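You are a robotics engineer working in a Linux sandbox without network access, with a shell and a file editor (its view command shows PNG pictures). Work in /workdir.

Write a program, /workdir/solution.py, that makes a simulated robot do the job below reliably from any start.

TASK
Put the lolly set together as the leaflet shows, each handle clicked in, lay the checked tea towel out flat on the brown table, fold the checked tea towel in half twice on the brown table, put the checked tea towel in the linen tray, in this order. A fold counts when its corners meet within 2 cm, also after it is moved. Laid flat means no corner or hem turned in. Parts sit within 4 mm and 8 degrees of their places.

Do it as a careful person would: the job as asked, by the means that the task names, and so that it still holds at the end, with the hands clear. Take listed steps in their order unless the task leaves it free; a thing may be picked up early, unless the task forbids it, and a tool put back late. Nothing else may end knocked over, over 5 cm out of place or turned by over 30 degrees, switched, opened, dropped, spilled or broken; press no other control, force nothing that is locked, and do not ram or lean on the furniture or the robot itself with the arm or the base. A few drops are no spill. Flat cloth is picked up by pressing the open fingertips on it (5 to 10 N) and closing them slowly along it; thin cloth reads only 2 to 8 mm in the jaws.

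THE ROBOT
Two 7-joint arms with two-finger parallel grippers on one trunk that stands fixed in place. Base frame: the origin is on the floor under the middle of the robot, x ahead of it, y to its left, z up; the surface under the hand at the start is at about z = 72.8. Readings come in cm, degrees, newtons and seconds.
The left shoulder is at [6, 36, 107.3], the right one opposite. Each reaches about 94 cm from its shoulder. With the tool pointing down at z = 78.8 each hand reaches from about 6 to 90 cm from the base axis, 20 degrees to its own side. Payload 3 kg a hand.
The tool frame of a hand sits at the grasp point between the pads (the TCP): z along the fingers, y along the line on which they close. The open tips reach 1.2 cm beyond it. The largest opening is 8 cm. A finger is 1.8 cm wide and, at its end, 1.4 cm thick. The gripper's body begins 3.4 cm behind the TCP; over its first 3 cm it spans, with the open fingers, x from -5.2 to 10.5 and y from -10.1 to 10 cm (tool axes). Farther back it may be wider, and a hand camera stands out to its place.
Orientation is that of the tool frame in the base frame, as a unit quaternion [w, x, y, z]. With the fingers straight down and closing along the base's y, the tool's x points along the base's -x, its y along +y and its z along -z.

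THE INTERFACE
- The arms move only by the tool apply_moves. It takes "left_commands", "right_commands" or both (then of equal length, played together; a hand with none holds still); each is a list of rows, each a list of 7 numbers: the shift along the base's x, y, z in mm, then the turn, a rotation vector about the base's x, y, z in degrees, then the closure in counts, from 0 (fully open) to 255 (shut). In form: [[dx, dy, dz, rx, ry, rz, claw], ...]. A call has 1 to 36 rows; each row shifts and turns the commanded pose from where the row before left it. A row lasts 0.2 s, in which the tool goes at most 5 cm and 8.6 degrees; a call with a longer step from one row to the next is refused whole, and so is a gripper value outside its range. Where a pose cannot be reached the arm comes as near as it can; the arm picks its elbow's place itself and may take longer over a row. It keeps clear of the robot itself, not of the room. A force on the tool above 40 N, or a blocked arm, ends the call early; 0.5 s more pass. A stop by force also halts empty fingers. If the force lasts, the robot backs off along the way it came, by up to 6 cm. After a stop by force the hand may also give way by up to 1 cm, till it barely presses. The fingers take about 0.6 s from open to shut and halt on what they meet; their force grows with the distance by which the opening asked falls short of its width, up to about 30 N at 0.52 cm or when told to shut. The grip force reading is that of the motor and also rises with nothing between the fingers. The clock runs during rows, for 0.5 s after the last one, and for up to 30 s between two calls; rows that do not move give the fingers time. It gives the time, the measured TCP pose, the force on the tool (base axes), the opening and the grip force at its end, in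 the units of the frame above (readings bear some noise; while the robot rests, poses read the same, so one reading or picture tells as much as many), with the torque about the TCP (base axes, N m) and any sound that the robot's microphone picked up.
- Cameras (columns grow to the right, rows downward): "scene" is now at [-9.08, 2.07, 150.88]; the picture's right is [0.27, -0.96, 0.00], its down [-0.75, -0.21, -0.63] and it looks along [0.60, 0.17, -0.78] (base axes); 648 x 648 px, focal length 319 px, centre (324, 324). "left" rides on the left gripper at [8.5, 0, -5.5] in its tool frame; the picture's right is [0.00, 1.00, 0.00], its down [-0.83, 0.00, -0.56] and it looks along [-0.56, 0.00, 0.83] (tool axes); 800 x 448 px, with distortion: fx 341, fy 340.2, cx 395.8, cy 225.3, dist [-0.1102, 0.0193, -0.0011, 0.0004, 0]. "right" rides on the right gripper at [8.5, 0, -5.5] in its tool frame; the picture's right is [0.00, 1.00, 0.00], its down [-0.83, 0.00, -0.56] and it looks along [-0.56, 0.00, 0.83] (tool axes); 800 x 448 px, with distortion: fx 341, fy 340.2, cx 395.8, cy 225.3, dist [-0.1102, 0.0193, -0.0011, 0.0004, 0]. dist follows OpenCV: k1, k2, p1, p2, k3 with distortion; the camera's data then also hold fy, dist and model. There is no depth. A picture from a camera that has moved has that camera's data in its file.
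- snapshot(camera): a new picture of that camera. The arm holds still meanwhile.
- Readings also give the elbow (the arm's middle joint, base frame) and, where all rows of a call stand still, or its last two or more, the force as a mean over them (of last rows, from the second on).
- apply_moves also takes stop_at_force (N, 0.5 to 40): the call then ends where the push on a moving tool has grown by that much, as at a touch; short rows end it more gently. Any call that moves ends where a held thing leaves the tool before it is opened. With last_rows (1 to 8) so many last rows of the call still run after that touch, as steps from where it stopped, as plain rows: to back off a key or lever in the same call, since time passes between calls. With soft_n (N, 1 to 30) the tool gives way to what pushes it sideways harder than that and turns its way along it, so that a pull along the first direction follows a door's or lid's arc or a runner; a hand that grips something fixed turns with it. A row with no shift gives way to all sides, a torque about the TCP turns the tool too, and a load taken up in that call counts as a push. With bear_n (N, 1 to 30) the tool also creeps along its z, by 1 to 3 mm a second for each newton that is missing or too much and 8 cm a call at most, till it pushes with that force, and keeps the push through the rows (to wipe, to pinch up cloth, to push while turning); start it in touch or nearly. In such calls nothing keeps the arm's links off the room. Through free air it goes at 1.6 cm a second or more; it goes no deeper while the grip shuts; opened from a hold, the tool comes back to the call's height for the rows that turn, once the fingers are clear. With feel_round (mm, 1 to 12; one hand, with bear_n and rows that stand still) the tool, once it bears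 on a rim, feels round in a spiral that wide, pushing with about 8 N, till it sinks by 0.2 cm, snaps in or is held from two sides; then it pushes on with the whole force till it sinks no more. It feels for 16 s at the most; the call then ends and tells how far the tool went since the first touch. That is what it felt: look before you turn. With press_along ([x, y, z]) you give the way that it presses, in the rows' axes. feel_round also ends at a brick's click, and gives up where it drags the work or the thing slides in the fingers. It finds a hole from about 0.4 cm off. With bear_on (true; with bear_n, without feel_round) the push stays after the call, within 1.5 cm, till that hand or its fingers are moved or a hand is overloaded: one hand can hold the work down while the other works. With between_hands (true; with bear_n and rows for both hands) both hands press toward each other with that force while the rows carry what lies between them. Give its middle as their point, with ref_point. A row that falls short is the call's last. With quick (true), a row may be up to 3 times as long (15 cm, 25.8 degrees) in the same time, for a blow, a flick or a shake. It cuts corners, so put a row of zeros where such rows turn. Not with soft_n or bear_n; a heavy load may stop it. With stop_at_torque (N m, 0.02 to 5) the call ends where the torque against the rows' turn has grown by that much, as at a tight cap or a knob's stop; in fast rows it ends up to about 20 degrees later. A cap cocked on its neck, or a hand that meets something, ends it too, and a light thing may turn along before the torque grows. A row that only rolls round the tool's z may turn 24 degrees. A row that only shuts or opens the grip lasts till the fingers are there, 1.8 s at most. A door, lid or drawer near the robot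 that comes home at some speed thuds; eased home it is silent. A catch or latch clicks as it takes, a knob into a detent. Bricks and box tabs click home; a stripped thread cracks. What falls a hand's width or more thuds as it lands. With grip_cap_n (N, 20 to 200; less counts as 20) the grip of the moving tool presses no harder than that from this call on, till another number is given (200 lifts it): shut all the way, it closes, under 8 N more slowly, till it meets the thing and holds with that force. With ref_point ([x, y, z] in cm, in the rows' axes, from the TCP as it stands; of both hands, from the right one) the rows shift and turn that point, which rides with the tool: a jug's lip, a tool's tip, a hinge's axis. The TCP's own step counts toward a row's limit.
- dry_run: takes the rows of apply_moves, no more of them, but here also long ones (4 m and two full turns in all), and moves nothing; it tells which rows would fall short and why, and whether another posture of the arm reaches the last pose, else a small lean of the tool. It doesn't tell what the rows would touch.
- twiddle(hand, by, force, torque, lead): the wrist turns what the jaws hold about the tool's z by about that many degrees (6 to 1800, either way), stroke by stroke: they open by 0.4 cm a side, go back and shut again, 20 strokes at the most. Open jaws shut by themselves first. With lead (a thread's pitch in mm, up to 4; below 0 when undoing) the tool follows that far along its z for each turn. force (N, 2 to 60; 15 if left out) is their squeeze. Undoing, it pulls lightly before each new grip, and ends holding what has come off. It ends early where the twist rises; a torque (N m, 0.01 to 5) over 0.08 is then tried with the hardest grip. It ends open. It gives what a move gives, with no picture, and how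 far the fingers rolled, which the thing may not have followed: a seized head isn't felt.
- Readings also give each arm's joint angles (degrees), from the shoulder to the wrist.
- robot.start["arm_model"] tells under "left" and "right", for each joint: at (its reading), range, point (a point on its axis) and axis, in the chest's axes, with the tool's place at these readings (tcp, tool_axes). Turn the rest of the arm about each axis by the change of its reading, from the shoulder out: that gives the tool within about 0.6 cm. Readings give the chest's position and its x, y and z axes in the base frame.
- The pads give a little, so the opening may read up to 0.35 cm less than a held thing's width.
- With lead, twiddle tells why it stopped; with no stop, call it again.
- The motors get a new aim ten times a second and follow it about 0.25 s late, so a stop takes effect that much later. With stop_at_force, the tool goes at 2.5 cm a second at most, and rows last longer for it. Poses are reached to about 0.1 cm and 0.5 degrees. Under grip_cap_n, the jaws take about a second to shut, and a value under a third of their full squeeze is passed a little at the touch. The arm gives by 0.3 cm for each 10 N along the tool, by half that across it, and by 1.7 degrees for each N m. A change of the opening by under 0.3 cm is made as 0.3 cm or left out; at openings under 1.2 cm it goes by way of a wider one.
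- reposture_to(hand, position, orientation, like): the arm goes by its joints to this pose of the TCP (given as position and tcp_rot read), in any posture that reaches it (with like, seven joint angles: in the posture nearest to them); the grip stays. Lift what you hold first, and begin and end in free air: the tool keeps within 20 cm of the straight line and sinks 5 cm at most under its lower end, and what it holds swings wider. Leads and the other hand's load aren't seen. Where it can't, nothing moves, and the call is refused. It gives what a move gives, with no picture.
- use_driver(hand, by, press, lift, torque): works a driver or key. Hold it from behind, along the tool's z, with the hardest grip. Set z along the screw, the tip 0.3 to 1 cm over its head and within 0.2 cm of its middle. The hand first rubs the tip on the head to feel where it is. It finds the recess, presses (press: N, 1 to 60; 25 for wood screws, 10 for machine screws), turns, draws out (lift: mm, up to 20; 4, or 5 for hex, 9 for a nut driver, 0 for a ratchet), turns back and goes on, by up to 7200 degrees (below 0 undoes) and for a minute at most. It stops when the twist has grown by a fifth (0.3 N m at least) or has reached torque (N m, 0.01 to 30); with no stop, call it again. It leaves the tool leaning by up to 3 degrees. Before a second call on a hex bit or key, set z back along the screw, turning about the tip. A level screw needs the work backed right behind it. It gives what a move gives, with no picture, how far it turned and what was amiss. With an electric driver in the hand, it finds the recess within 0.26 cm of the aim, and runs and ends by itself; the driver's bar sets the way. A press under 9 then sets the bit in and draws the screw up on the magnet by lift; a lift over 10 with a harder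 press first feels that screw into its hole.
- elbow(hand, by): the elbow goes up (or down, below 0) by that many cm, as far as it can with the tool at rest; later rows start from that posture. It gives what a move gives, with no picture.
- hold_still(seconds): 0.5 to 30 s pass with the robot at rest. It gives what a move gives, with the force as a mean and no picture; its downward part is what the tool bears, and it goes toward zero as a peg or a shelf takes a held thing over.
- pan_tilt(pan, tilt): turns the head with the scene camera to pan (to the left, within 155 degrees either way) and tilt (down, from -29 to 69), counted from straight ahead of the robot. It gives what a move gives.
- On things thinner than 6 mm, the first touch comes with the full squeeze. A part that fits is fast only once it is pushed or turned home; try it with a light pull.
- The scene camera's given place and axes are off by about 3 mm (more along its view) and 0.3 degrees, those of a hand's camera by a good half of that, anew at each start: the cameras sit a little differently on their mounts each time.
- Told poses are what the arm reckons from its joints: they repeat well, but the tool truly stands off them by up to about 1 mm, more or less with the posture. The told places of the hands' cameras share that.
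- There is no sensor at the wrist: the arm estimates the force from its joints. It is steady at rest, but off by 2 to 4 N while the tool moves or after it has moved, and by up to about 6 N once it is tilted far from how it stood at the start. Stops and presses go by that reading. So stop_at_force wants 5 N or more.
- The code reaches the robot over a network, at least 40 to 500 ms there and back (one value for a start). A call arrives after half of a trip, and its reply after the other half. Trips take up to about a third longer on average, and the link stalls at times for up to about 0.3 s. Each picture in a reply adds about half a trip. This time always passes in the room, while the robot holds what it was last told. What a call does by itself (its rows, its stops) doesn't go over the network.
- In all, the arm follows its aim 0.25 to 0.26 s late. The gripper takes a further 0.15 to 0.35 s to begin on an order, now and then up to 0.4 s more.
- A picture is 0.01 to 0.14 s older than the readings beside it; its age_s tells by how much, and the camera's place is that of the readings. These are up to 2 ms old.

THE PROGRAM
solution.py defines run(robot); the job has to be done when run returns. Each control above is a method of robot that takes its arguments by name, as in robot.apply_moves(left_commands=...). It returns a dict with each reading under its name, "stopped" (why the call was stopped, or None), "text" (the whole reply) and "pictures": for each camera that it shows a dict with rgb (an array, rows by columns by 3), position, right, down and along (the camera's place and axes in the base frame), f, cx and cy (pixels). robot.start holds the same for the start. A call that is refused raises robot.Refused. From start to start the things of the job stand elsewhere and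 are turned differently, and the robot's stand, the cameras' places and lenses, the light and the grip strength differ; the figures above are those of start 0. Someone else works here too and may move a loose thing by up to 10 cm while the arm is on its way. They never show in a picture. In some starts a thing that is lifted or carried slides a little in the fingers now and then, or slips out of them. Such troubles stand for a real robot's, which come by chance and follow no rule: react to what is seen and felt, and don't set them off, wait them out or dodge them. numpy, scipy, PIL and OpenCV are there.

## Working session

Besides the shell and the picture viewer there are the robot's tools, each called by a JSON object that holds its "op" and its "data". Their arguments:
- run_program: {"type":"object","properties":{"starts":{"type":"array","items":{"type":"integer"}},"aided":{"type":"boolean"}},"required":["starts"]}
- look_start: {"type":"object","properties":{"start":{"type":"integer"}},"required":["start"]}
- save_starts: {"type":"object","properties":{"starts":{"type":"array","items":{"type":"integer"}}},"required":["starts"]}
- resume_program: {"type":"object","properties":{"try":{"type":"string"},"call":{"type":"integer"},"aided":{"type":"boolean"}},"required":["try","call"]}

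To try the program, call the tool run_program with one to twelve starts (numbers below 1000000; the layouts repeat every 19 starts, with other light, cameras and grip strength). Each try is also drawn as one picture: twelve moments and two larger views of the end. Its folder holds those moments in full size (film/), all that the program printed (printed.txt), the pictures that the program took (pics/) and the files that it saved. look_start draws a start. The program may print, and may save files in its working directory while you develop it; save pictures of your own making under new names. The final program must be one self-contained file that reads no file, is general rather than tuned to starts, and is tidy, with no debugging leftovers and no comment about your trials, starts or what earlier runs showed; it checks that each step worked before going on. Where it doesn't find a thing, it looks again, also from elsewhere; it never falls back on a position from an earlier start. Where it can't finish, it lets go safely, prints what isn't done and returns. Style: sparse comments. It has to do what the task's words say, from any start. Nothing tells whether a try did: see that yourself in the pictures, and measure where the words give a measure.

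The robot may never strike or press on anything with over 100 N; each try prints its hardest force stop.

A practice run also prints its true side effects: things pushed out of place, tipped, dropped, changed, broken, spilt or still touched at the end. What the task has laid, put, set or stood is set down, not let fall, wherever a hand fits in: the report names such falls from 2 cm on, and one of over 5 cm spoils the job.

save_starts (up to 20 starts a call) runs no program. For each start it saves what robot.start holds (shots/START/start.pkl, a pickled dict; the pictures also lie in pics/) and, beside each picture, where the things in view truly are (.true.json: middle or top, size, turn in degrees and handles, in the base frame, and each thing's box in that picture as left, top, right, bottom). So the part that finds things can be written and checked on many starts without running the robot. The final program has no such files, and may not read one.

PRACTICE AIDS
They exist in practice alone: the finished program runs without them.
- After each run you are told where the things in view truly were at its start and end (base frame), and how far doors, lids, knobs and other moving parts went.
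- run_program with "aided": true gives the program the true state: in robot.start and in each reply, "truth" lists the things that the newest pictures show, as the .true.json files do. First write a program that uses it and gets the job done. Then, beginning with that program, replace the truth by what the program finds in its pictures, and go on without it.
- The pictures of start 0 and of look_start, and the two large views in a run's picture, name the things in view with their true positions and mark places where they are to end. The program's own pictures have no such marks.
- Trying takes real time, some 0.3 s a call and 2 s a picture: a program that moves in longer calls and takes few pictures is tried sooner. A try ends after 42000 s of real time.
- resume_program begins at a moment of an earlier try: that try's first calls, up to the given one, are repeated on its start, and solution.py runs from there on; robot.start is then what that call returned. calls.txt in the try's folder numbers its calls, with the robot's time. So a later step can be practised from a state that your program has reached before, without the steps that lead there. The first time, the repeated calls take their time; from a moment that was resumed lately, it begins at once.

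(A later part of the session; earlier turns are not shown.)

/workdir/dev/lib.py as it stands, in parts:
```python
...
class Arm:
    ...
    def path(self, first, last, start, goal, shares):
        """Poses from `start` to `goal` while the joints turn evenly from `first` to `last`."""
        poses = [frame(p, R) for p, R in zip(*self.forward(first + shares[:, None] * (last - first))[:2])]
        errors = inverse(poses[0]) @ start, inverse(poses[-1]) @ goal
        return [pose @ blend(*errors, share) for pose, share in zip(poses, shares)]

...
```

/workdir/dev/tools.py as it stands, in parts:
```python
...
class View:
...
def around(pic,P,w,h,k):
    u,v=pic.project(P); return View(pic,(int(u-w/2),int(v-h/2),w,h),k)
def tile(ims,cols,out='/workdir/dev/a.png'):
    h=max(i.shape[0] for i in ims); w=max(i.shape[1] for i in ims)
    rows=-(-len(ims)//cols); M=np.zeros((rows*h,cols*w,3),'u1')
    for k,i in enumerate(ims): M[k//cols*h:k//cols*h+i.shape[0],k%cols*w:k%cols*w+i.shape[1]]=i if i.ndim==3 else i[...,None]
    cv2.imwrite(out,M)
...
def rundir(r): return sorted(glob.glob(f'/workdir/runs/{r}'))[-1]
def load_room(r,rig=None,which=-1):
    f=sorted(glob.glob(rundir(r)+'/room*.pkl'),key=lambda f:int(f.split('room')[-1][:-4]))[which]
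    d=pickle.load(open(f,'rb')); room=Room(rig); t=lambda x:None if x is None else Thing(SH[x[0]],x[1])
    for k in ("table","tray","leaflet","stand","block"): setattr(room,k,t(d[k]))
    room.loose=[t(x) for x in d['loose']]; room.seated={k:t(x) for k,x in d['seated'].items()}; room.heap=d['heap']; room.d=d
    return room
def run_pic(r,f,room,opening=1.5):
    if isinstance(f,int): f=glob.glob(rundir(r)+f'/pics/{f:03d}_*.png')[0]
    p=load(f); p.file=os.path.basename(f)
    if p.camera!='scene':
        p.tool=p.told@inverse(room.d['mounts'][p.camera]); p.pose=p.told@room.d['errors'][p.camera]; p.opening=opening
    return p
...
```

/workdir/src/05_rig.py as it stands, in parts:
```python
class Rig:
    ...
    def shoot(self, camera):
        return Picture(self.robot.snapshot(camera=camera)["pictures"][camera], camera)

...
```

{"op": "run_program", "data": {"starts": [0,1,3,5,10,11,12,13,14,15,16], "aided": true}}

```text
start 0: the program ran to its end; ended at 592 s after 262 calls; force stops 0; side effects: none; picture: runs/030_start0/film.png
truly, at the start (base frame, cm): 
truly, at the end (base frame, cm): 
Lolly set: a mould is not where it was; looking again.
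Lolly set: the mould has slid too far in the left hand; looking again.
Lolly set: a mould is not where it was; looking again.
Lolly set: a mould is not where it was; looking again.
Lolly set: a mould is not where it was; looking again.
Lolly set: a mould is not where it was; looking again.
Lolly set: a mould is not where it was; looking again.
Lolly set: a mould is not where it was; looking again.
Lolly set: a mould is not where it was; looking again.
Lolly set: a mould is not where it was; looking again.
Lolly set: a mould is not where it was; looking again.
Lolly set: a mould is not where it was; looking again.
Lolly set: a mould is not where it was; looking again.
Lolly set: a mould is not where it was; looking again.
Not done: the lolly set is not complete

start 1: the program ran to its end; ended at 807 s after 368 calls; force stops 0; side effects: none; picture: runs/030_start1/film.png
truly, at the start (base frame, cm): 
truly, at the end (base frame, cm): lolly stand middle [53.7, -44.2, 75.3], turned -89.0 degrees; filling funnel middle [57.4, -44.0, 77.5], turned 149.0 degrees; lolly mould middle [51.9, -38.7, 77.6], turned -88.0 degrees; lolly mould middle [52.1, -44.2, 77.6], turned 91.0 degrees; lolly mould middle [52.2, -49.8, 77.6], turned -89.0 degrees; lolly handle middle [52.1, -44.2, 80.5], turned 91.0 degrees; lolly handle middle [51.9, -38.7, 80.5], turned 92.0 degrees; lolly handle middle [52.2, -49.8, 80.5], turned 91.0 degrees; checked tea towel middle [68.7, 8.8, 75.3], its own corners [[60.9, 4.7, 73.3], [66.8, -3.8, 73.8], [80.1, 20.0, 73.3], [65.5, 13.4, 79.0]], 24% lying open; brown table top [77.3, -0.9, 73.2], turned -99.0 degrees; tray top [71.5, 45.5, 73.8], turned -81.0 degrees
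Lolly set: a move was stopped: stopped in row 12 (left hand): the held thing left the tool; the commanded pose is now the measured one; looking again.
Lolly set: a move was stopped: stopped in row 20 (right hand): the held thing left the tool; the commanded pose is now the measured one; looking again.
Lolly set: a move was stopped: stopped in row 11 (right hand): the held thing left the tool; the commanded pose is now the measured one; looking again.

start 3: the program ran to its end; ended at 282 s after 184 calls; force stops 0; side effects: none; picture: runs/030_start3/film.png
truly, at the start (base frame, cm): lolly stand middle [63.0, -27.6, 74.4], turned -85.0 degrees; filling funnel middle [51.0, -14.8, 75.0], turned -75.0 degrees; lolly mould middle [49.4, -27.3, 75.9], turned -84.0 degrees; lolly mould middle [51.5, -33.3, 75.9], turned -75.0 degrees; lolly mould middle [51.5, -40.9, 75.9], turned -77.0 degrees; lolly handle middle [61.5, -1.7, 73.9], turned 158.0 degrees; lolly handle middle [60.4, -46.4, 73.9], turned 132.0 degrees; lolly handle middle [71.0, -12.3, 73.9], turned -178.0 degrees; checked tea towel middle [54.2, 15.1, 74.5], its own corners [[47.0, 10.7, 73.2], [54.8, 3.4, 72.3], [64.9, 24.6, 72.3], [46.8, 21.0, 74.9]], 21% lying open; brown table top [71.8, 11.7, 72.3], turned -79.0 degrees; tray top [53.4, 56.0, 72.9], turned -96.0 degrees; drying block middle [75.9, -26.7, 73.8], turned -79.0 degrees
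truly, at the end (base frame, cm): lolly stand middle [63.0, -27.6, 74.4], turned -85.0 degrees; filling funnel middle [51.0, -14.8, 75.0], turned -75.0 degrees; lolly mould middle [49.4, -27.3, 75.9], turned -84.0 degrees; lolly mould middle [51.5, -33.3, 75.9], turned -75.0 degrees; lolly mould middle [51.5, -40.9, 75.9], turned -77.0 degrees; lolly handle middle [61.5, -1.7, 73.9], turned 158.0 degrees; lolly handle middle [60.4, -46.4, 73.9], turned 132.0 degrees; lolly handle middle [71.0, -12.3, 73.9], turned -178.0 degrees; checked tea towel middle [54.2, 15.1, 74.5], its own corners [[47.0, 10.7, 73.2], [54.8, 3.4, 72.3], [64.9, 24.6, 72.3], [46.8, 21.0, 74.9]], 21% lying open; brown table top [71.8, 11.7, 72.3], turned -79.0 degrees; tray top [53.4, 56.0, 72.9], turned -96.0 degrees
Lolly set: a goal is out of the right arm's reach; looking again.
Lolly set: a goal is out of the right arm's reach; looking again.
Lolly set: a goal is out of the right arm's reach; looking again.
Lolly set: a goal is out of the right arm's reach; looking again.
Lolly set: a goal is out of the right arm's reach; looking again.
Lolly set: a goal is out of the right arm's reach; looking again.
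Lolly set: a goal is out of the right arm's reach; looking again.
Lolly set: a goal is out of the right arm's reach; looking again.
Lolly set: a goal is out of the right arm's reach; looking again.
Lolly set: a goal is out of the right arm's reach; looking again.
Lolly set: a goal is out of the right arm's reach; looking again.
Lolly set: a goal is out of the right arm's reach; looking again.
Lolly set: a goal is out of the right arm's reach; looking again.
Lolly set: a goal is out of the right arm's reach; looking again.
Not done: the lolly set is not complete

start 5: the program ran to its end; ended at 837 s after 391 calls; force stops 0; side effects: none; picture: runs/030_start5/film.png
truly, at the start (base frame, cm): lolly stand middle [60.4, -19.5, 74.7], turned 81.0 degrees; filling funnel middle [35.9, -26.0, 75.3], turned -92.0 degrees; lolly mould middle [47.7, -21.2, 76.2], turned -92.0 degrees; lolly mould middle [43.5, -29.9, 76.2], turned -131.0 degrees; lolly mould middle [38.1, -48.9, 76.2], turned -92.0 degrees; lolly handle middle [42.8, -33.3, 74.2], turned -168.0 degrees; lolly handle middle [67.0, -39.0, 74.2], turned 25.0 degrees; lolly handle middle [59.2, -55.9, 74.2], turned 117.0 degrees; checked tea towel middle [52.1, 3.1, 74.8], its own corners [[42.5, 1.3, 72.7], [48.6, -10.2, 73.3], [64.3, 8.8, 72.7], [51.7, 16.6, 72.9]], 25% lying open; brown table top [66.9, -2.7, 72.6], turned -101.0 degrees; tray top [69.3, 44.1, 73.2], turned -117.0 degrees; drying block middle [56.3, -39.9, 74.1], turned -101.0 degrees; linen tray middle [69.3, 44.1, 74.4], turned -117.0 degrees; lolly set leaflet middle [83.8, -39.8, 85.9], turned -99.0 degrees
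truly, at the end (base frame, cm): lolly stand middle [38.3, -43.2, 74.7], turned 80.0 degrees; filling funnel middle [34.6, -42.6, 76.9], turned 172.0 degrees; lolly mould middle [39.0, -48.9, 77.0], turned -100.0 degrees; lolly mould middle [39.9, -43.5, 77.0], turned -100.0 degrees; lolly mould middle [40.9, -37.9, 77.0], turned 80.0 degrees; lolly handle middle [39.9, -43.5, 80.0], turned 80.0 degrees; lolly handle middle [40.9, -37.9, 80.0], turned 80.0 degrees; lolly handle middle [39.0, -48.9, 80.0], turned 80.0 degrees; checked tea towel middle [52.1, 3.2, 74.7], its own corners [[42.5, 1.3, 72.7], [48.5, -10.2, 73.3], [64.3, 8.8, 72.7], [51.7, 16.6, 72.9]], 25% lying open; brown table top [66.9, -2.7, 72.6], turned -101.0 degrees; tray top [69.3, 44.1, 73.2], turned -117.0 degrees
Lolly set: a handle has to be put down where there is more room; looking again.
Lolly set: a handle has to be put down where there is more room; looking again.
Lolly set: a funnel is not where it was; looking again.
Lolly set: the funnel has slid too far in the right hand; looking again.

start 10: the program ran to its end; ended at 957 s after 450 calls; force stops 2, the hardest at 43 N; side effects: none; picture: runs/030_start10/film.png
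truly, at the start (base frame, cm): 
truly, at the end (base frame, cm): lolly stand middle [78.6, -24.3, 75.0], turned 172.0 degrees; filling funnel middle [78.0, -28.0, 77.2], turned 49.0 degrees; lolly mould middle [73.2, -21.9, 77.3], turned -8.0 degrees; lolly mould middle [84.4, -23.4, 77.3], turned 172.0 degrees; lolly mould middle [78.8, -22.6, 77.3], turned 172.0 degrees; lolly handle middle [78.8, -22.6, 80.2], turned 172.0 degrees; lolly handle middle [84.4, -23.4, 80.2], turned -8.0 degrees; lolly handle middle [73.2, -21.9, 80.2], turned -8.0 degrees; checked tea towel middle [51.7, 35.8, 75.2], its own corners [[43.2, 31.5, 73.0], [58.3, 26.2, 73.0], [59.0, 45.0, 73.0], [44.8, 45.8, 73.3]], 23% lying open; brown table top [69.4, 30.0, 72.9], turned -75.0 degrees; tray top [51.7, 74.7, 73.5], turned -60.0 degrees
Lolly set: a handle did not click in; looking again.
Lolly set: a move was stopped: stopped in row 3 (right hand): the held thing left the tool; the commanded pose is now the measured one; looking again.
Lolly set: a handle has to be put down where there is more room; looking again.
Lolly set: a move was stopped: stopped in row 19 (right hand): the held thing left the tool; the commanded pose is now the measured one; looking again.
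Lolly set: a handle did not click in; looking again.

start 11: the program ran to its end; ended at 586 s after 291 calls; force stops 0; side effects: none; picture: runs/030_start11/film.png
truly, at the start (base frame, cm): 
truly, at the end (base frame, cm): lolly stand middle [64.8, -27.2, 75.9], turned -70.0 degrees; filling funnel middle [68.3, -25.9, 78.1], turned 87.0 degrees; lolly mould middle [61.4, -22.4, 78.2], turned 111.0 degrees; lolly mould middle [63.4, -27.7, 78.2], turned -70.0 degrees; lolly mould middle [65.3, -33.0, 78.2], turned 110.0 degrees; lolly handle middle [65.3, -33.0, 81.1], turned -70.0 degrees; lolly handle middle [63.4, -27.7, 81.1], turned -70.0 degrees; lolly handle middle [61.4, -22.4, 81.1], turned 111.0 degrees; checked tea towel middle [55.5, 20.3, 75.9], its own corners [[51.3, 11.6, 73.9], [62.8, 11.6, 76.2], [56.7, 33.2, 73.9], [42.8, 24.0, 73.9]], 27% lying open; brown table top [67.2, 19.1, 73.8], turned -76.0 degrees; tray top [52.0, 59.5, 74.4], turned -103.0 degrees

start 12: the program ran to its end; ended at 870 s after 379 calls; force stops 1, the hardest at 41 N; side effects: none; picture: runs/030_start12/film.png
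truly, at the start (base frame, cm): lolly stand middle [54.6, -48.9, 75.2], turned -92.0 degrees; filling funnel middle [46.9, -25.6, 75.8], turned -81.0 degrees; lolly mould middle [54.1, -29.7, 76.7], turned -94.0 degrees; lolly mould middle [42.5, -43.4, 76.7], turned -106.0 degrees; lolly mould middle [40.8, -54.7, 76.7], turned -67.0 degrees; lolly handle middle [49.8, -66.2, 74.7], turned 57.0 degrees; lolly handle middle [68.7, -27.7, 74.7], turned 33.0 degrees; lolly handle middle [71.2, -66.3, 74.7], turned -37.0 degrees; checked tea towel middle [65.9, -8.3, 75.2], its own corners [[58.9, -14.6, 73.2], [69.7, -19.7, 76.4], [72.1, 2.3, 73.2], [63.0, -4.1, 77.9]], 24% lying open; brown table top [78.6, -14.6, 73.1], turned -102.0 degrees; tray top [74.7, 31.3, 73.7], turned -121.0 degrees; drying block middle [67.5, -51.6, 74.6], turned -102.0 degrees; lolly set leaflet middle [93.2, -49.8, 86.3], turned -103.0 degrees
truly, at the end (base frame, cm): lolly stand middle [54.9, -57.1, 75.2], turned -92.0 degrees; filling funnel middle [58.7, -57.1, 77.4], turned -84.0 degrees; lolly mould middle [53.5, -51.4, 77.5], turned 88.0 degrees; lolly mould middle [53.2, -62.7, 77.5], turned -92.0 degrees; lolly mould middle [53.3, -57.1, 77.5], turned -92.0 degrees; lolly handle middle [53.3, -57.1, 80.4], turned -92.0 degrees; lolly handle middle [53.5, -51.4, 80.4], turned -92.0 degrees; lolly handle middle [53.2, -62.7, 80.4], turned -92.0 degrees; checked tea towel middle [65.8, -8.5, 75.0], its own corners [[58.4, -14.9, 73.2], [69.5, -19.8, 76.2], [72.1, 2.3, 73.2], [63.5, -4.3, 77.4]], 25% lying open; brown table top [78.6, -14.6, 73.1], turned -102.0 degrees; tray top [74.7, 31.3, 73.7], turned -121.0 degrees
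Lolly set: a handle did not click in; looking again.
Lolly set: a handle has to be put down where there is more room; looking again.

start 13: the program ran to its end; ended at 608 s after 295 calls; force stops 0; side effects: none; picture: runs/030_start13/film.png
truly, at the start (base frame, cm): lolly stand middle [63.2, -24.7, 75.1], turned -84.0 degrees; filling funnel middle [46.2, -9.8, 75.7], turned -95.0 degrees; lolly mould middle [55.9, -9.8, 76.6], turned -90.0 degrees; lolly mould middle [51.9, -18.6, 76.6], turned -96.0 degrees; lolly mould middle [50.9, -37.4, 76.6], turned -78.0 degrees; lolly handle middle [54.1, 0.1, 74.6], turned 65.0 degrees; lolly handle middle [62.6, -42.0, 74.6], turned 114.0 degrees; lolly handle middle [68.7, -7.9, 74.6], turned 146.0 degrees; checked tea towel middle [65.1, 17.1, 75.1], its own corners [[56.9, 12.7, 73.1], [64.3, 4.2, 74.3], [75.3, 28.1, 73.1], [60.7, 28.8, 73.2]], 25% lying open; brown table top [74.2, 15.3, 73.0], turned -84.0 degrees; tray top [60.6, 60.0, 73.6], turned -95.0 degrees; drying block middle [75.0, -23.3, 74.5], turned -84.0 degrees; lolly set leaflet middle [95.6, -16.6, 86.2], turned -72.0 degrees
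truly, at the end (base frame, cm): lolly stand middle [62.9, -34.7, 75.1], turned -84.0 degrees; filling funnel middle [66.6, -34.2, 77.3], turned -95.0 degrees; lolly mould middle [62.0, -40.4, 77.4], turned -84.0 degrees; lolly mould middle [60.6, -29.2, 77.4], turned -84.0 degrees; lolly mould middle [61.3, -34.8, 77.4], turned -84.0 degrees; lolly handle middle [60.6, -29.2, 80.3], turned 96.0 degrees; lolly handle middle [62.0, -40.4, 80.3], turned 96.0 degrees; lolly handle middle [61.3, -34.8, 80.3], turned 96.0 degrees; checked tea towel middle [64.9, 17.1, 75.0], its own corners [[57.0, 12.7, 73.1], [64.1, 4.4, 74.1], [75.3, 28.1, 73.1], [60.7, 28.8, 73.2]], 26% lying open; brown table top [74.2, 15.3, 73.0], turned -84.0 degrees; tray top [60.6, 60.0, 73.6], turned -95.0 degrees

start 14: the program ran to its end; ended at 694 s after 352 calls; force stops 0; side effects: none; picture: runs/030_start14/film.png
truly, at the start (base frame, cm): lolly stand middle [58.5, -27.6, 74.7], turned -8.0 degrees; filling funnel middle [40.2, -34.3, 75.3], turned -103.0 degrees; lolly mould middle [39.8, -43.5, 76.2], turned -91.0 degrees; lolly mould middle [40.8, -50.5, 76.2], turned -103.0 degrees; lolly mould middle [39.1, -59.0, 76.2], turned -77.0 degrees; lolly handle middle [49.8, -37.2, 74.2], turned 17.0 degrees; lolly handle middle [48.4, -57.4, 74.2], turned 69.0 degrees; lolly handle middle [63.2, -71.5, 74.2], turned -68.0 degrees; checked tea towel middle [69.2, -8.4, 74.7], its own corners [[61.9, -11.6, 72.7], [72.9, -20.6, 73.9], [77.8, 1.1, 72.8], [65.4, -0.4, 77.3]], 22% lying open; brown table top [75.1, -16.3, 72.6], turned -101.0 degrees; tray top [73.9, 26.3, 73.2], turned -111.0 degrees; drying block middle [64.2, -53.3, 74.1], turned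 -101.0 degrees
truly, at the end (base frame, cm): lolly stand middle [46.6, -55.6, 74.7], turned -7.0 degrees; filling funnel middle [47.0, -51.8, 76.9], turned -134.0 degrees; lolly mould middle [52.0, -57.8, 77.0], turned -7.0 degrees; lolly mould middle [46.4, -57.2, 77.0], turned 173.0 degrees; lolly mould middle [40.8, -56.5, 77.0], turned -7.0 degrees; lolly handle middle [52.0, -57.8, 79.9], turned -7.0 degrees; lolly handle middle [40.8, -56.5, 79.9], turned -7.0 degrees; lolly handle middle [46.4, -57.2, 79.9], turned -7.0 degrees; checked tea towel middle [68.9, -8.6, 74.5], its own corners [[60.2, -13.2, 72.7], [72.8, -21.1, 73.3], [77.9, 1.1, 72.8], [65.2, -0.2, 77.1]], 23% lying open; brown table top [75.1, -16.3, 72.6], turned -101.0 degrees; tray top [73.9, 26.3, 73.2], turned -111.0 degrees
Lolly set: a handle has to be put down where there is more room; looking again.
Lolly set: a handle has to be put down where there is more room; looking again.

start 15: the program ran to its end; ended at 741 s after 324 calls; force stops 0; side effects: none; picture: runs/030_start15/film.png
truly, at the start (base frame, cm): lolly stand middle [54.6, -35.0, 74.9], turned -114.0 degrees; filling funnel middle [45.9, -16.1, 75.5], turned -112.0 degrees; lolly mould middle [44.5, -30.6, 76.4], turned -105.0 degrees; lolly mould middle [48.0, -49.8, 76.4], turned -118.0 degrees; lolly mould middle [39.8, -34.5, 76.4], turned -111.0 degrees; lolly handle middle [60.7, -20.6, 74.4], turned 177.0 degrees; lolly handle middle [74.2, -28.6, 74.4], turned 101.0 degrees; lolly handle middle [63.5, -58.3, 74.4], turned -44.0 degrees; checked tea towel middle [72.4, 1.5, 74.9], its own corners [[65.0, -5.5, 72.9], [76.4, -12.1, 76.0], [79.9, 12.8, 72.9], [65.2, 17.0,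 72.9]], 29% lying open; brown table top [78.0, -6.4, 72.8], turned -103.0 degrees; tray top [72.7, 34.8, 73.4], turned -88.0 degrees; linen tray middle [72.7, 34.8, 74.5], turned -88.0 degrees; drying block middle [65.8, -43.1, 74.3], turned -103.0 degrees
truly, at the end (base frame, cm): lolly stand middle [54.5, -51.0, 74.9], turned -116.0 degrees; filling funnel middle [57.9, -52.7, 77.1], turned -113.0 degrees; lolly mould middle [53.0, -50.3, 77.2], turned 64.0 degrees; lolly mould middle [55.5, -45.3, 77.2], turned 64.0 degrees; lolly mould middle [50.7, -55.3, 77.2], turned 64.0 degrees; lolly handle middle [50.7, -55.3, 80.1], turned 64.0 degrees; lolly handle middle [53.0, -50.3, 80.1], turned 64.0 degrees; lolly handle middle [55.5, -45.3, 80.1], turned 64.0 degrees; checked tea towel middle [72.2, 1.5, 74.8], its own corners [[64.7, -6.2, 72.9], [76.6, -12.1, 75.8], [79.9, 12.8, 72.9], [65.2, 17.0, 72.9]], 30% lying open; brown table top [78.0, -6.4, 72.8], turned -103.0 degrees; tray top [72.7, 34.8, 73.4], turned -88.0 degrees
Lolly set: a handle has to be put down where there is more room; looking again.

start 16: the program ran to its end; ended at 1508 s after 550 calls; force stops 0; side effects: none; picture: runs/030_start16/film.png
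truly, at the start (base frame, cm): 
truly, at the end (base frame, cm): 
Lolly set: the mould has slid too far in the left hand; looking again.
Lolly set: the handle does not go into its place; looking again.
Lolly set: a move was stopped: stopped in row 6 (right hand): the held thing left the tool; the commanded pose is now the measured one; looking again.
Lolly set: a move was stopped: stopped in row 3 (right hand): the held thing left the tool; the commanded pose is now the measured one; looking again.
Lolly set: a move was stopped: stopped in row 23 (right hand): the held thing left the tool; the commanded pose is now the measured one; looking again.
Lolly set: a handle is not where it was; looking again.
Lolly set: a handle has to be put down where there is more room; looking again.
Lolly set: no mould is within reach; looking again.
Lolly set: the fingers met something on the way to a mould; looking again.
Lolly set: the fingers met something on the way to a mould; looking again.
Lolly set: the fingers met something on the way to a mould; looking again.
Lolly set: the fingers met something on the way to a mould; looking again.
Lolly set: the fingers met something on the way to a mould; looking again.
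Not done: the lolly set is not complete
```

```bash
cd /workdir/runs; echo == 0; grep -vE "high|elbow|lean" 030_start0/log.txt | head -42 | cut -c1-210; echo == 12; grep -B6 -A3 "click" 030_start12/log.txt | cut -c1-180;  echo == 10; grep -B4 -A2 "click" 030_start10/log.txt | cut -c1-180; grep -h elbow 030_start1[12]/log.txt | head -8
```

```text
== 0
[10 8s 10r] mount [0.03 0.06 0.12] 0.7
[10 8s 10r] mount [0.16 0.22 0.1 ] 0.69
[23 32s 56r] stock [] s[55.7 -8.6]0 b[ 69.3 -14.1]0 f[40.8 -8. ]180 h[ 74.1 -30.2]106 h[ 51.9 -33.6]106 h[ 62.5 -33.2]106 m[ 50.3 -24.2]180 m[ 56.4 -20.8]180 m[ 46.6 -18.4]180 74.41
[23 32s 58r] fill 0 cost 0.45
[23 32s 58r]   pick right [ 50.31 -24.23  77.86] [0.  0.  1.7] [0. 0. 1.] 2.0
[25 47s 66r]   pick look 0.81 [-0.24 -0.52 -0.01]
[27 51s 69r]   pick look 0.44 [-0.37 -0.65 -0.03]
[27 51s 69r] TROUBLE a mould is not where it was
[39 68s 93r] stock [] s[55.7 -8.6]0 b[ 69.3 -14.1]0 f[40.8 -8. ]180 h[ 74.1 -30.2]106 h[ 62.4 -33.3]106 h[ 52.  -33.9]77 m[ 50.3 -24.2]180 m[ 56.4 -20.8]180 m[ 46.6 -18.4]180 74.41
[39 68s 96r] fill 0 cost 0.45
[39 68s 96r]   pick right [ 50.29 -24.22  77.86] [0.  0.  1.7] [0. 0. 1.] 2.0
[41 85s 104r]   pick look 0.78 [-0.2  -0.54 -0.01]
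[43 89s 107r]   pick look 0.6 [-0.31 -0.74 -0.02]
[45 92s 109r]   closed right 1.81 2.0 [ 0.1  0.1 -0.1]
[46 94s 111r]   meet right 0.44 [64.    0.    6.25] rim 25 [0.  1.3 4.5] [-0. -1.  0.]
[50 104s 121r]   watch right 0.8 [ 0.88 -0.    0.83] [ -0.58 -19.22  -0.33] [0.7 0.7 0. ]
[53 109s 125r]   closed left 1.92 2.0 [-0.8  2.9  0.5]
[55 112s 128r]   meet left 0.32 [64.    2.    5.35] rim 26 [0.  0.  7.2] [ 0.  0. -1.]
[59 120s 138r]   watch left 0.77 [0.11 0.01 0.12] [ 0.34 23.57  0.31] [ 0  0 18]
[59 120s 138r] TROUBLE the mould has slid too far in the left hand
[64 135s 151r]   put down left [64.48  6.59 78.11] [64.51  6.55 77.29] [-0.21 -0.27 -0.94]
[75 151s 175r] stock [] s[55.7 -8.7]0 b[ 69.3 -14.1]0 f[40.8 -8. ]180 h[ 62.4 -33.3]106 h[ 74.1 -30.2]106 h[ 51.9 -34. ]77 m[63.7  6.1]86 m[ 56.4 -20.8]180 m[ 46.6 -18.4]180 74.41
[75 151s 177r] fill 0 cost 0.45
[75 151s 177r]   pick right [ 46.61 -18.38  77.88] [0.  0.  1.7] [0. 0. 1.] 2.0
[77 168s 186r]   pick look 0.72 [-0.3  -0.37 -0.02]
[79 172s 188r]   pick look 0.37 [-0.47 -0.57 -0.04]
[79 172s 188r] TROUBLE a mould is not where it was
[91 188s 212r] stock [] s[55.7 -8.7]0 b[ 69.3 -14.1]0 f[40.8 -8. ]180 h[ 74.1 -30.1]106 h[ 62.4 -33.3]106 h[ 51.9 -34. ]77 m[63.6  6.1]86 m[ 56.4 -20.8]180 m[ 46.6 -18.3]180 74.41
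[91 188s 215r] fill 0 cost 0.45
[91 188s 215r]   pick right [ 46.62 -18.32  77.89] [0.  0.  1.7] [0. 0. 1.] 2.0
[93 206s 224r]   pick look 0.71 [-0.35 -0.49 -0.02]
[95 210s 227r]   pick look 0.36 [-0.47 -0.62 -0.04]
[95 210s 227r] TROUBLE a mould is not where it was
[107 226s 251r] stock [] s[55.7 -8.6]0 b[ 69.3 -14.1]0 f[40.8 -8. ]180 h[ 74.1 -30.2]106 h[ 62.4 -33.3]106 h[ 51.9 -33.6]106 m[63.6  6.1]86 m[ 56.4 -20.8]180 m[ 46.6 -18.3]180 74.41
[107 226s 253r] fill 0 cost 0.45
[107 226s 253r]   pick right [ 46.64 -18.34  77.89] [0.  0.  1.7] [0. 0. 1.] 2.0
[109 242s 262r]   pick look 0.71 [-0.34 -0.44 -0.02]
[111 246s 265r]   pick look 0.37 [-0.49 -0.61 -0.04]
[111 246s 265r] TROUBLE a mould is not where it was
[123 263s 291r] stock [] s[55.7 -8.6]0 b[ 69.3 -14.1]0 f[40.8 -8. ]180 h[ 74.1 -30.2]106 h[ 52.  -33.9]77 h[ 62.4 -33.4]106 m[63.7  6.1]86 m[ 56.4 -20.8]180 m[ 46.6 -18.3]180 74.41
[123 263s 293r] fill 0 cost 0.45
[123 263s 293r]   pick right [ 46.62 -18.31  77.89] [0.  0.  1.7] [0. 0. 1.] 2.0
== 12
[159 350s 419r]     high right 9.9 14.8
[161 358s 428r]   watch right 0.9 [ 0.04  0.02 -0.  ] [ 0.18 -1.61  0.26] [0 0 0]
[161 358s 428r]   stand 0.96 [-0.02 -0.04  0.  ] 0.1
[163 360s 430r]   watch right 0.91 [ 0.02  0.   -0.02] [ 0.06 -0.18 -0.07] [0 0 0]
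[163 360s 430r]   stand 0.91 [ 0.03 -0.02  0.  ] 0.02
[165 365s 435r]   in [ 0.09 -0.07  0.76] [-0.1  0.2  7. ] False
[167 372s 444r] TROUBLE a handle did not click in
[170 377s 451r]     high right 8.3 14.9
[172 383s 458r]   elbow right [ 3.49 -8.14  2.58] [ 1.46 -3.73  0.5 ] [0.07 0.2 ]
[174 388s 463r]   put down right [ 66.74 -29.98  77.09] [ 66.77 -29.95  77.31] [-0.29 -0.8  -0.53]
== 10
[156 316s 327r]   stand 0.95 [0.02 0.09 0.  ] 0.12
[158 317s 329r]   watch right 0.85 [ 0.01  0.   -0.01] [ 0.02 -0.05 -0.04] [0 0 0]
[158 317s 329r]   stand 0.93 [-0.01  0.04  0.  ] 0.11
[161 324s 336r]   in [0.04 0.04 0.76] [-0.2 -1.4  4.2] False
[163 334s 352r] TROUBLE a handle did not click in
[166 338s 361r]     high right 9.3 14.7
[169 349s 374r]   put down right [ 55.98 -20.11  76.91] [ 56.01 -20.16  77.53] [ 0.    0.84 -0.54]
--
[347 712s 747r]   stand 0.97 [-0.08  0.11  0.  ] 0.05
[349 714s 749r]   watch right 0.86 [ 0.01 -0.01 -0.01] [-0.06  0.02  0.1 ] [0 0 0]
[349 714s 749r]   stand 0.98 [ 0.04 -0.02  0.  ] 0.02
[351 719s 754r]   in [0.06 0.11 0.74] [-0.1 -0.1  4.4] False
[353 727s 765r] TROUBLE a handle did not click in
[356 732s 773r]     high right 9.3 14.7
[359 743s 784r]   put down right [ 55.99 -20.17  76.71] [ 56.05 -20.17  77.06] [-0.    0.84 -0.54]
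[216 413s 470r]   elbow right [-4.   16.39  6.36] [-1.15  4.24  0.43] [0.08 0.15]
[78 173s 212r]   elbow left [-1.87 -8.64  1.87] [-1.19 -4.99  0.65] [0.09 0.25]
[151 338s 402r]   elbow left [-6.1  -8.53  5.83] [-1.39 -1.5   0.57] [0.15 0.42]
[172 383s 458r]   elbow right [ 3.49 -8.14  2.58] [ 1.46 -3.73  0.5 ] [0.07 0.2 ]
[195 436s 503r]   elbow right [1.22 8.75 3.27] [0.35 3.77 0.64] [0.04 0.32]
[239 534s 627r]   elbow right [-4.19 13.77  6.09] [-0.98  2.96  0.31] [0.14 0.22]
[268 600s 694r]   elbow right [  2.95 -14.91   4.89] [ 0.67 -4.65  0.39] [0.03 0.3 ]
[300 672s 755r]   elbow right [ 2.07 16.62  9.18] [0.34 4.09 0.5 ] [0.07 0.25]
```

```bash
cd /workdir/runs; grep -E "TROUBLE|stock|put down|felt" 030_start16/log.txt | cut -c1-200 | head -30; grep -B9 "does not go into" 030_start16/log.txt | cut -c1-200
```

```text
[23 43s 54r] stock [] s[ 55.  -23.9]0 b[ 65.2 -34.5]0 f[ 42.  -14.8]180 h[ 54.7 -50.6]106 h[ 70.1 -42. ]106 h[ 72.1 -13.3]106 m[ 51.  -36.2]180 m[ 40.6 -26.3]180 m[ 38.  -33.4]180 72.2
[80 181s 196r] TROUBLE the mould has slid too far in the left hand
[86 200s 215r]   put down left [52.72 -6.43 75.57] [52.69 -6.47 75.49] [-0.01  0.02 -1.  ]
[97 221s 234r] stock [0] s[ 55.1 -24.1]0 b[ 65.2 -34.5]0 f[ 42.  -14.8]180 h[ 54.7 -50.6]106 h[ 70.2 -42. ]106 h[ 72.1 -13.3]106 m[ 38.1 -33.3]180 m[51.8 -5.7]86 72.2
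[206 486s 535r]   felt [0.08 0.58 4.92] the right tool went since the first touch: [0.04, 0.55, -0.19]
[206 486s 535r] TROUBLE the handle does not go into its place
[212 499s 556r]   put down right [ 42.27 -41.74  75.86] [ 42.33 -41.83  77.39] [ 0.04  0.65 -0.76]
[223 518s 576r] stock [2, 1, 0] s[ 55.3 -24.3]0 b[ 65.2 -34.5]0 f[ 42.  -14.8]180 h[ 72.2 -13.4]106 h[ 70.2 -42. ]106 h[ 43.  -40.5]68 72.2
[236 546s 601r] stock [2, 1, 0] s[ 55.3 -24.3]0 b[ 65.2 -34.5]0 f[ 42.  -14.8]180 h[ 70.2 -42. ]106 h[ 72.2 -13.4]106 h[ 43.  -40.4]68 72.2
[263 612s 686r] TROUBLE a move was stopped: stopped in row 6 (right hand): the held thing left the tool; the commanded pose is now the measured one
[276 634s 706r] stock [2, 1, 0] s[ 55.3 -24.3]0 b[ 65.2 -34.6]0 f[ 42.  -14.8]180 h[ 70.2 -42. ]106 h[ 43.1 -40.4]68 h[ 75.1 -13.7]106 72.2
[318 740s 805r] TROUBLE a move was stopped: stopped in row 3 (right hand): the held thing left the tool; the commanded pose is now the measured one
[331 762s 824r] stock [3, 2, 1, 0] s[ 55.3 -24.3]0 b[ 65.2 -34.5]0 f[ 42.  -14.8]180 h[ 70.1 -42. ]106 h[ 42.8 -41.1]68 72.2
[339 790s 851r] TROUBLE a move was stopped: stopped in row 23 (right hand): the held thing left the tool; the commanded pose is now the measured one
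[352 811s 870r] stock [3, 2, 1, 0] s[ 55.3 -24.3]0 b[ 65.2 -34.6]0 f[ 42.  -14.8]180 h[ 70.1 -42. ]106 h[ 63.4 -17. ]106 72.2
[356 827s 884r] TROUBLE a handle is not where it was
[368 851s 904r] stock [3, 2, 1, 0] s[ 55.3 -24.3]0 b[ 65.2 -34.6]0 f[ 42.  -14.8]180 h[ 70.1 -42. ]106 h[ 63.4 -17.1]106 72.2
[375 872s 921r] TROUBLE a handle has to be put down where there is more room
[385 896s 951r]   put down right [ 47.62 -48.02  74.62] [ 47.64 -48.04  74.05] [-0.   -0.02 -1.  ]
[397 916s 974r] stock [2, 1] s[ 56.9 -33.8]0 b[ 65.2 -34.7]0 f[ 42.  -14.8]180 h[ 70.2 -42. ]106 h[ 47.8 -46.1]106 h[ 51.  -28.9]24L 72.2
[401 931s 995r] stock [2, 1] s[ 57.3 -34.4]0 b[ 65.2 -34.7]0 f[ 42. -15.]180 h[ 70.1 -42.1]106 h[ 47.8 -46.2]106 h[ 50.8 -28.9]21L 72.2
[405 948s 1020r] stock [2, 1] s[ 56.9 -33.6]0 b[ 65.2 -34.6]0 f[ 42. -15.]180 h[ 70.  -41.9]106 h[ 47.8 -46. ]106 h[ 50.8 -28.9]23L 72.2
[409 972s 1053r] stock [2, 1] s[ 56.7 -33.7]0 b[ 65.2 -34.7]0 f[ 42. -15.]180 h[ 70.2 -42. ]106 h[ 47.8 -46.1]106 h[ 50.8 -29. ]22L 72.2
[409 972s 1053r] TROUBLE no mould is within reach
[421 1010s 1085r] stock [2, 1] s[ 56.8 -33.8]0 b[ 65.1 -34.6]0 f[ 42.  -14.8]180 h[ 70.1 -42. ]106 h[ 47.8 -46.1]106 h[ 50.9 -28.9]24L 72.2
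[425 1024s 1105r] stock [2, 1] s[ 57.2 -34.4]0 b[ 65.2 -34.7]0 f[ 42. -15.]180 h[ 70.1 -42. ]106 h[ 47.8 -46.1]106 h[ 50.8 -29. ]23L 72.2
[429 1042s 1133r] stock [2, 1] s[ 56.8 -33.6]0 b[ 65.2 -34.6]0 f[ 42. -15.]180 h[ 47.8 -46. ]106 h[ 70.1 -41.9]106 h[ 50.8 -28.9]23L 72.2
[433 1067s 1170r] stock [2, 1] s[ 56.7 -33.7]0 b[ 65.2 -34.6]0 f[ 42. -15.]180 h[ 47.8 -46.1]106 h[ 70.1 -42. ]106 h[ 50.9 -29.1]27L 72.2
[436 1096s 1186r] TROUBLE the fingers met something on the way to a mould
[448 1115s 1209r] stock [2, 1] s[ 56.8 -33.8]0 b[ 65.2 -34.6]0 f[ 42.  -14.8]180 h[ 70.2 -42. ]106 h[ 47.8 -46.1]106 h[ 51. -29.]26L 72.2
[193 442s 482r]   watch left 0.58 [ 0.41 -0.05  0.31] [-0.46  1.24 -0.46] [ -0.7  -0.5 -18. ]
[196 449s 490r]   closed right 0.89 0.9 [1.3 0.2 1.7]
[198 453s 494r]     high right 9.1 14.9
[200 460s 502r]   watch right 0.72 [ 0.31  0.22 -0.25] [ -1.41 -19.13  -1.04] [  0   0 -18]
[200 460s 502r]   stand 0.85 [-0.   -0.04  0.  ] 0.25
[202 462s 505r]   watch right 0.69 [ 0.02 -0.01 -0.03] [-1.12  0.19 -1.07] [ -0.7  -0.5 -18. ]
[202 462s 505r]   stand 0.93 [ 0.04 -0.07  0.  ] 0.0
[205 468s 511r]   in [0.06 0.06 5.13] [0.1 0.2 0.5] True
[206 486s 535r]   felt [0.08 0.58 4.92] the right tool went since the first touch: [0.04, 0.55, -0.19]
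[206 486s 535r] TROUBLE the handle does not go into its place
```

```bash
cd /workdir/runs; sed -n 19,24p 030_start0/calls.txt | cut -c1-420; cd ../dev; cat > /tmp/v.py <<'EOF'
from tools import *
ims=[]
def pics(r): return sorted(glob.glob(rundir(r)+'/pics/*.png'),key=lambda f:int(os.path.basename(f).split('_')[0]))
r='030_start16'; room=load_room(r)
fs=[f for f in pics(r) if 'right' in f][-14:]
for f in (fs[3],fs[5],fs[6],fs[9]):
    p=run_pic(r,f,room); ims.append(around(p,room.stand.middle,200,150,2).im)
r='030_start0'; room=load_room(r,which=0)
for f in pics(r)[10:12]:
    p=run_pic(r,f,room); ims.append(cv2.resize(View(p,(100,0,600,448)).im,(400,300)))
tile(ims,3)
EOF
PYTHONPATH=. python3 /tmp/v.py
```

```text
19 21.2 s apply_moves
20 27.6 s apply_moves
21 29.4 s apply_moves
22 30.6 s apply_moves
23 32.2 s apply_moves
24 46.8 s apply_movesTraceback (most recent call last):
  File "/tmp/v.py", line 1, in <module>
    from tools import *
  File "/workdir/dev/tools.py", line 1, in <module>
    from lib import *
  File "/workdir/dev/lib.py", line 7, in <module>
    import cv2
ModuleNotFoundError: No module named 'cv2'
```

View /workdir/dev/a.png

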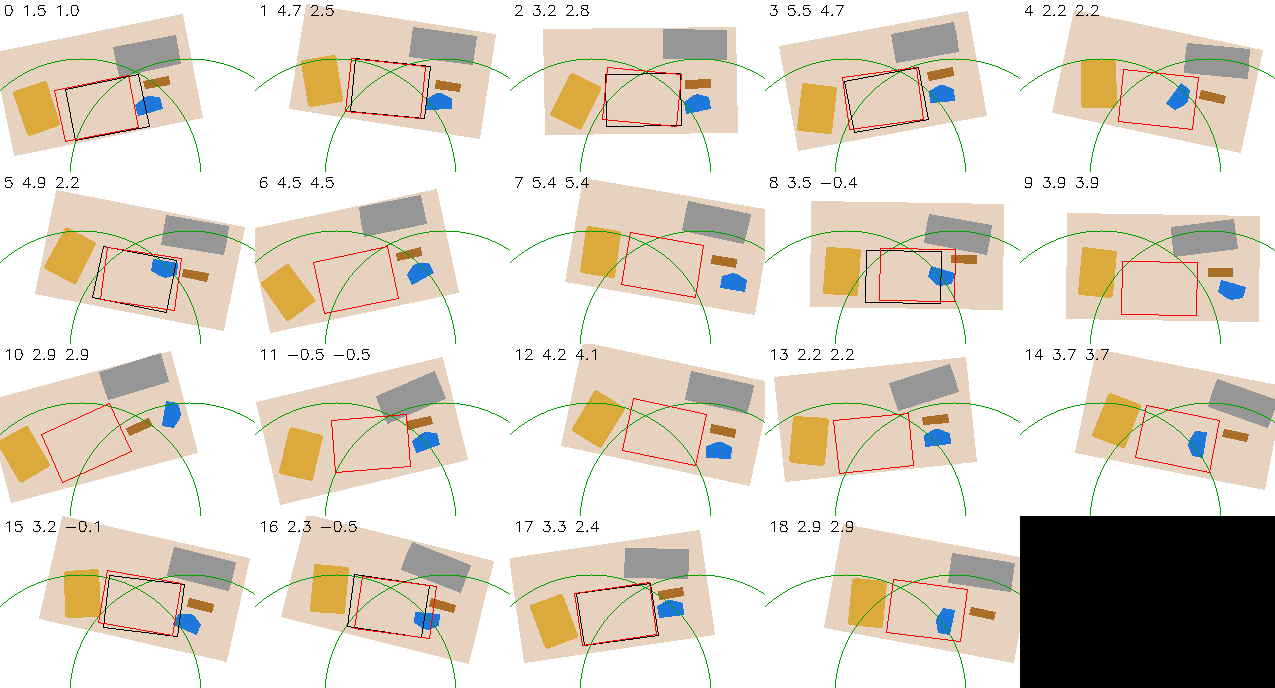

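```bash
cd /workdir/dev; cp /tmp/v.py v.py; python3 v.py
```

```text
(no output)
```

View /workdir/dev/a.png

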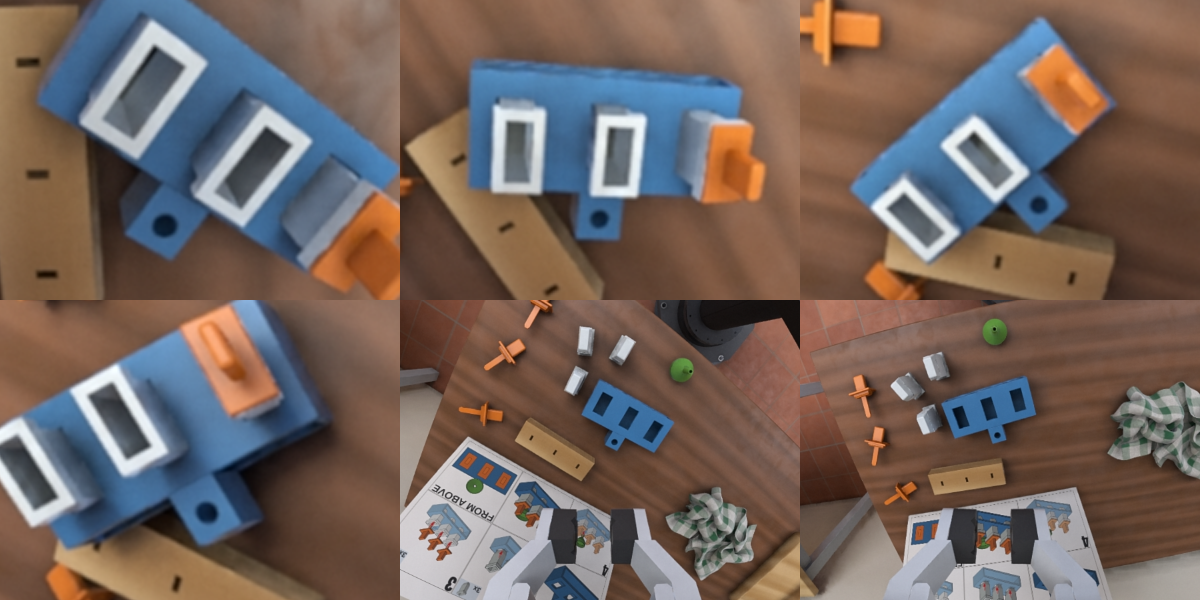

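```bash
cd /workdir/runs; awk -F'[[ ]' '$2>=366 && $2<=397' 030_start16/log.txt | grep -v stock | cut -c1-170; sed -n 372,392p 030_start16/calls.txt | tr '\n' ';'; ls 030_start16/film; cd ../dev; cat > v.py <<'EOF'
from tools import *
ims=[]
def pics(r): return sorted(glob.glob(rundir(r)+'/pics/*.png'),key=lambda f:int(os.path.basename(f).split('_')[0]))
r='030_start16'; room=load_room(r)
snaps=[int(l.split()[0]) for l in open(rundir(r)+'/calls.txt') if 'snapshot' in l]
fs=[f for f in pics(r) if not os.path.basename(f).startswith('000')]
print(len(snaps),len(fs))
for c,f in zip(snaps,fs):
    if 368<=c<=394: 
        p=run_pic(r,f,room); ims.append(cv2.resize(View(p,(100,0,600,448)).im,(400,300)) if p.camera!='scene' else around(p,room.stand.middle,133,100,3).im); cv2.putText(ims[-1],str(c),(4,14),0,.5,(0,255,255))
tile(ims,3)
EOF
python3 v.py
```

```text
[368 851s 904r]   lean 3 1.44
[368 851s 904r]   lean 2 2.21
[368 851s 905r]   lean 1 1.51
[368 851s 907r]   pick right [ 63.38 -17.07  73.78] [-0.29  0.    2.12] [0.97 0.   0.26] 1.0
[370 861s 913r]   pick look 0.68 [-0.16 -0.42  0.01]
[372 866s 916r]   pick look 0.46 [-0.2  -0.46  0.04]
[374 870s 919r]   closed right 1.04 1.0 [-0.9  1.7 -1.2]
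[375 872s 921r] TROUBLE a handle has to be put down where there is more room
[378 877s 928r]     high right 7.2 11.3
[385 896s 951r]   put down right [ 47.62 -48.02  74.62] [ 47.64 -48.04  74.05] [-0.   -0.02 -1.  ]
372 866.2 s snapshot;373 868.6 s apply_moves;374 870.3 s apply_moves;375 871.8 s apply_moves;376 873.2 s hold_still;377 875.2 s apply_moves;378 877.1 s apply_moves;379 883.6 s apply_moves;380 886.6 s apply_moves;381 888.4 s apply_moves;382 890.3 s apply_moves;383 891.8 s apply_moves;384 893.9 s apply_moves;385 895.6 s apply_moves;386 897.7 s apply_moves;387 899.8 s apply_moves;388 903.6 s apply_moves;389 905.4 s reposture_to;390 906.9 s pan_tilt;391 907.4 s snapshot;392 910.3 s apply_moves;00_0s.png
01_56s.png
02_110s.png
03_194s.png
04_312s.png
05_491s.png
06_665s.png
07_802s.png
08_966s.png
09_1167s.png
10_1398s.png
11_1508s.png
158 158
```

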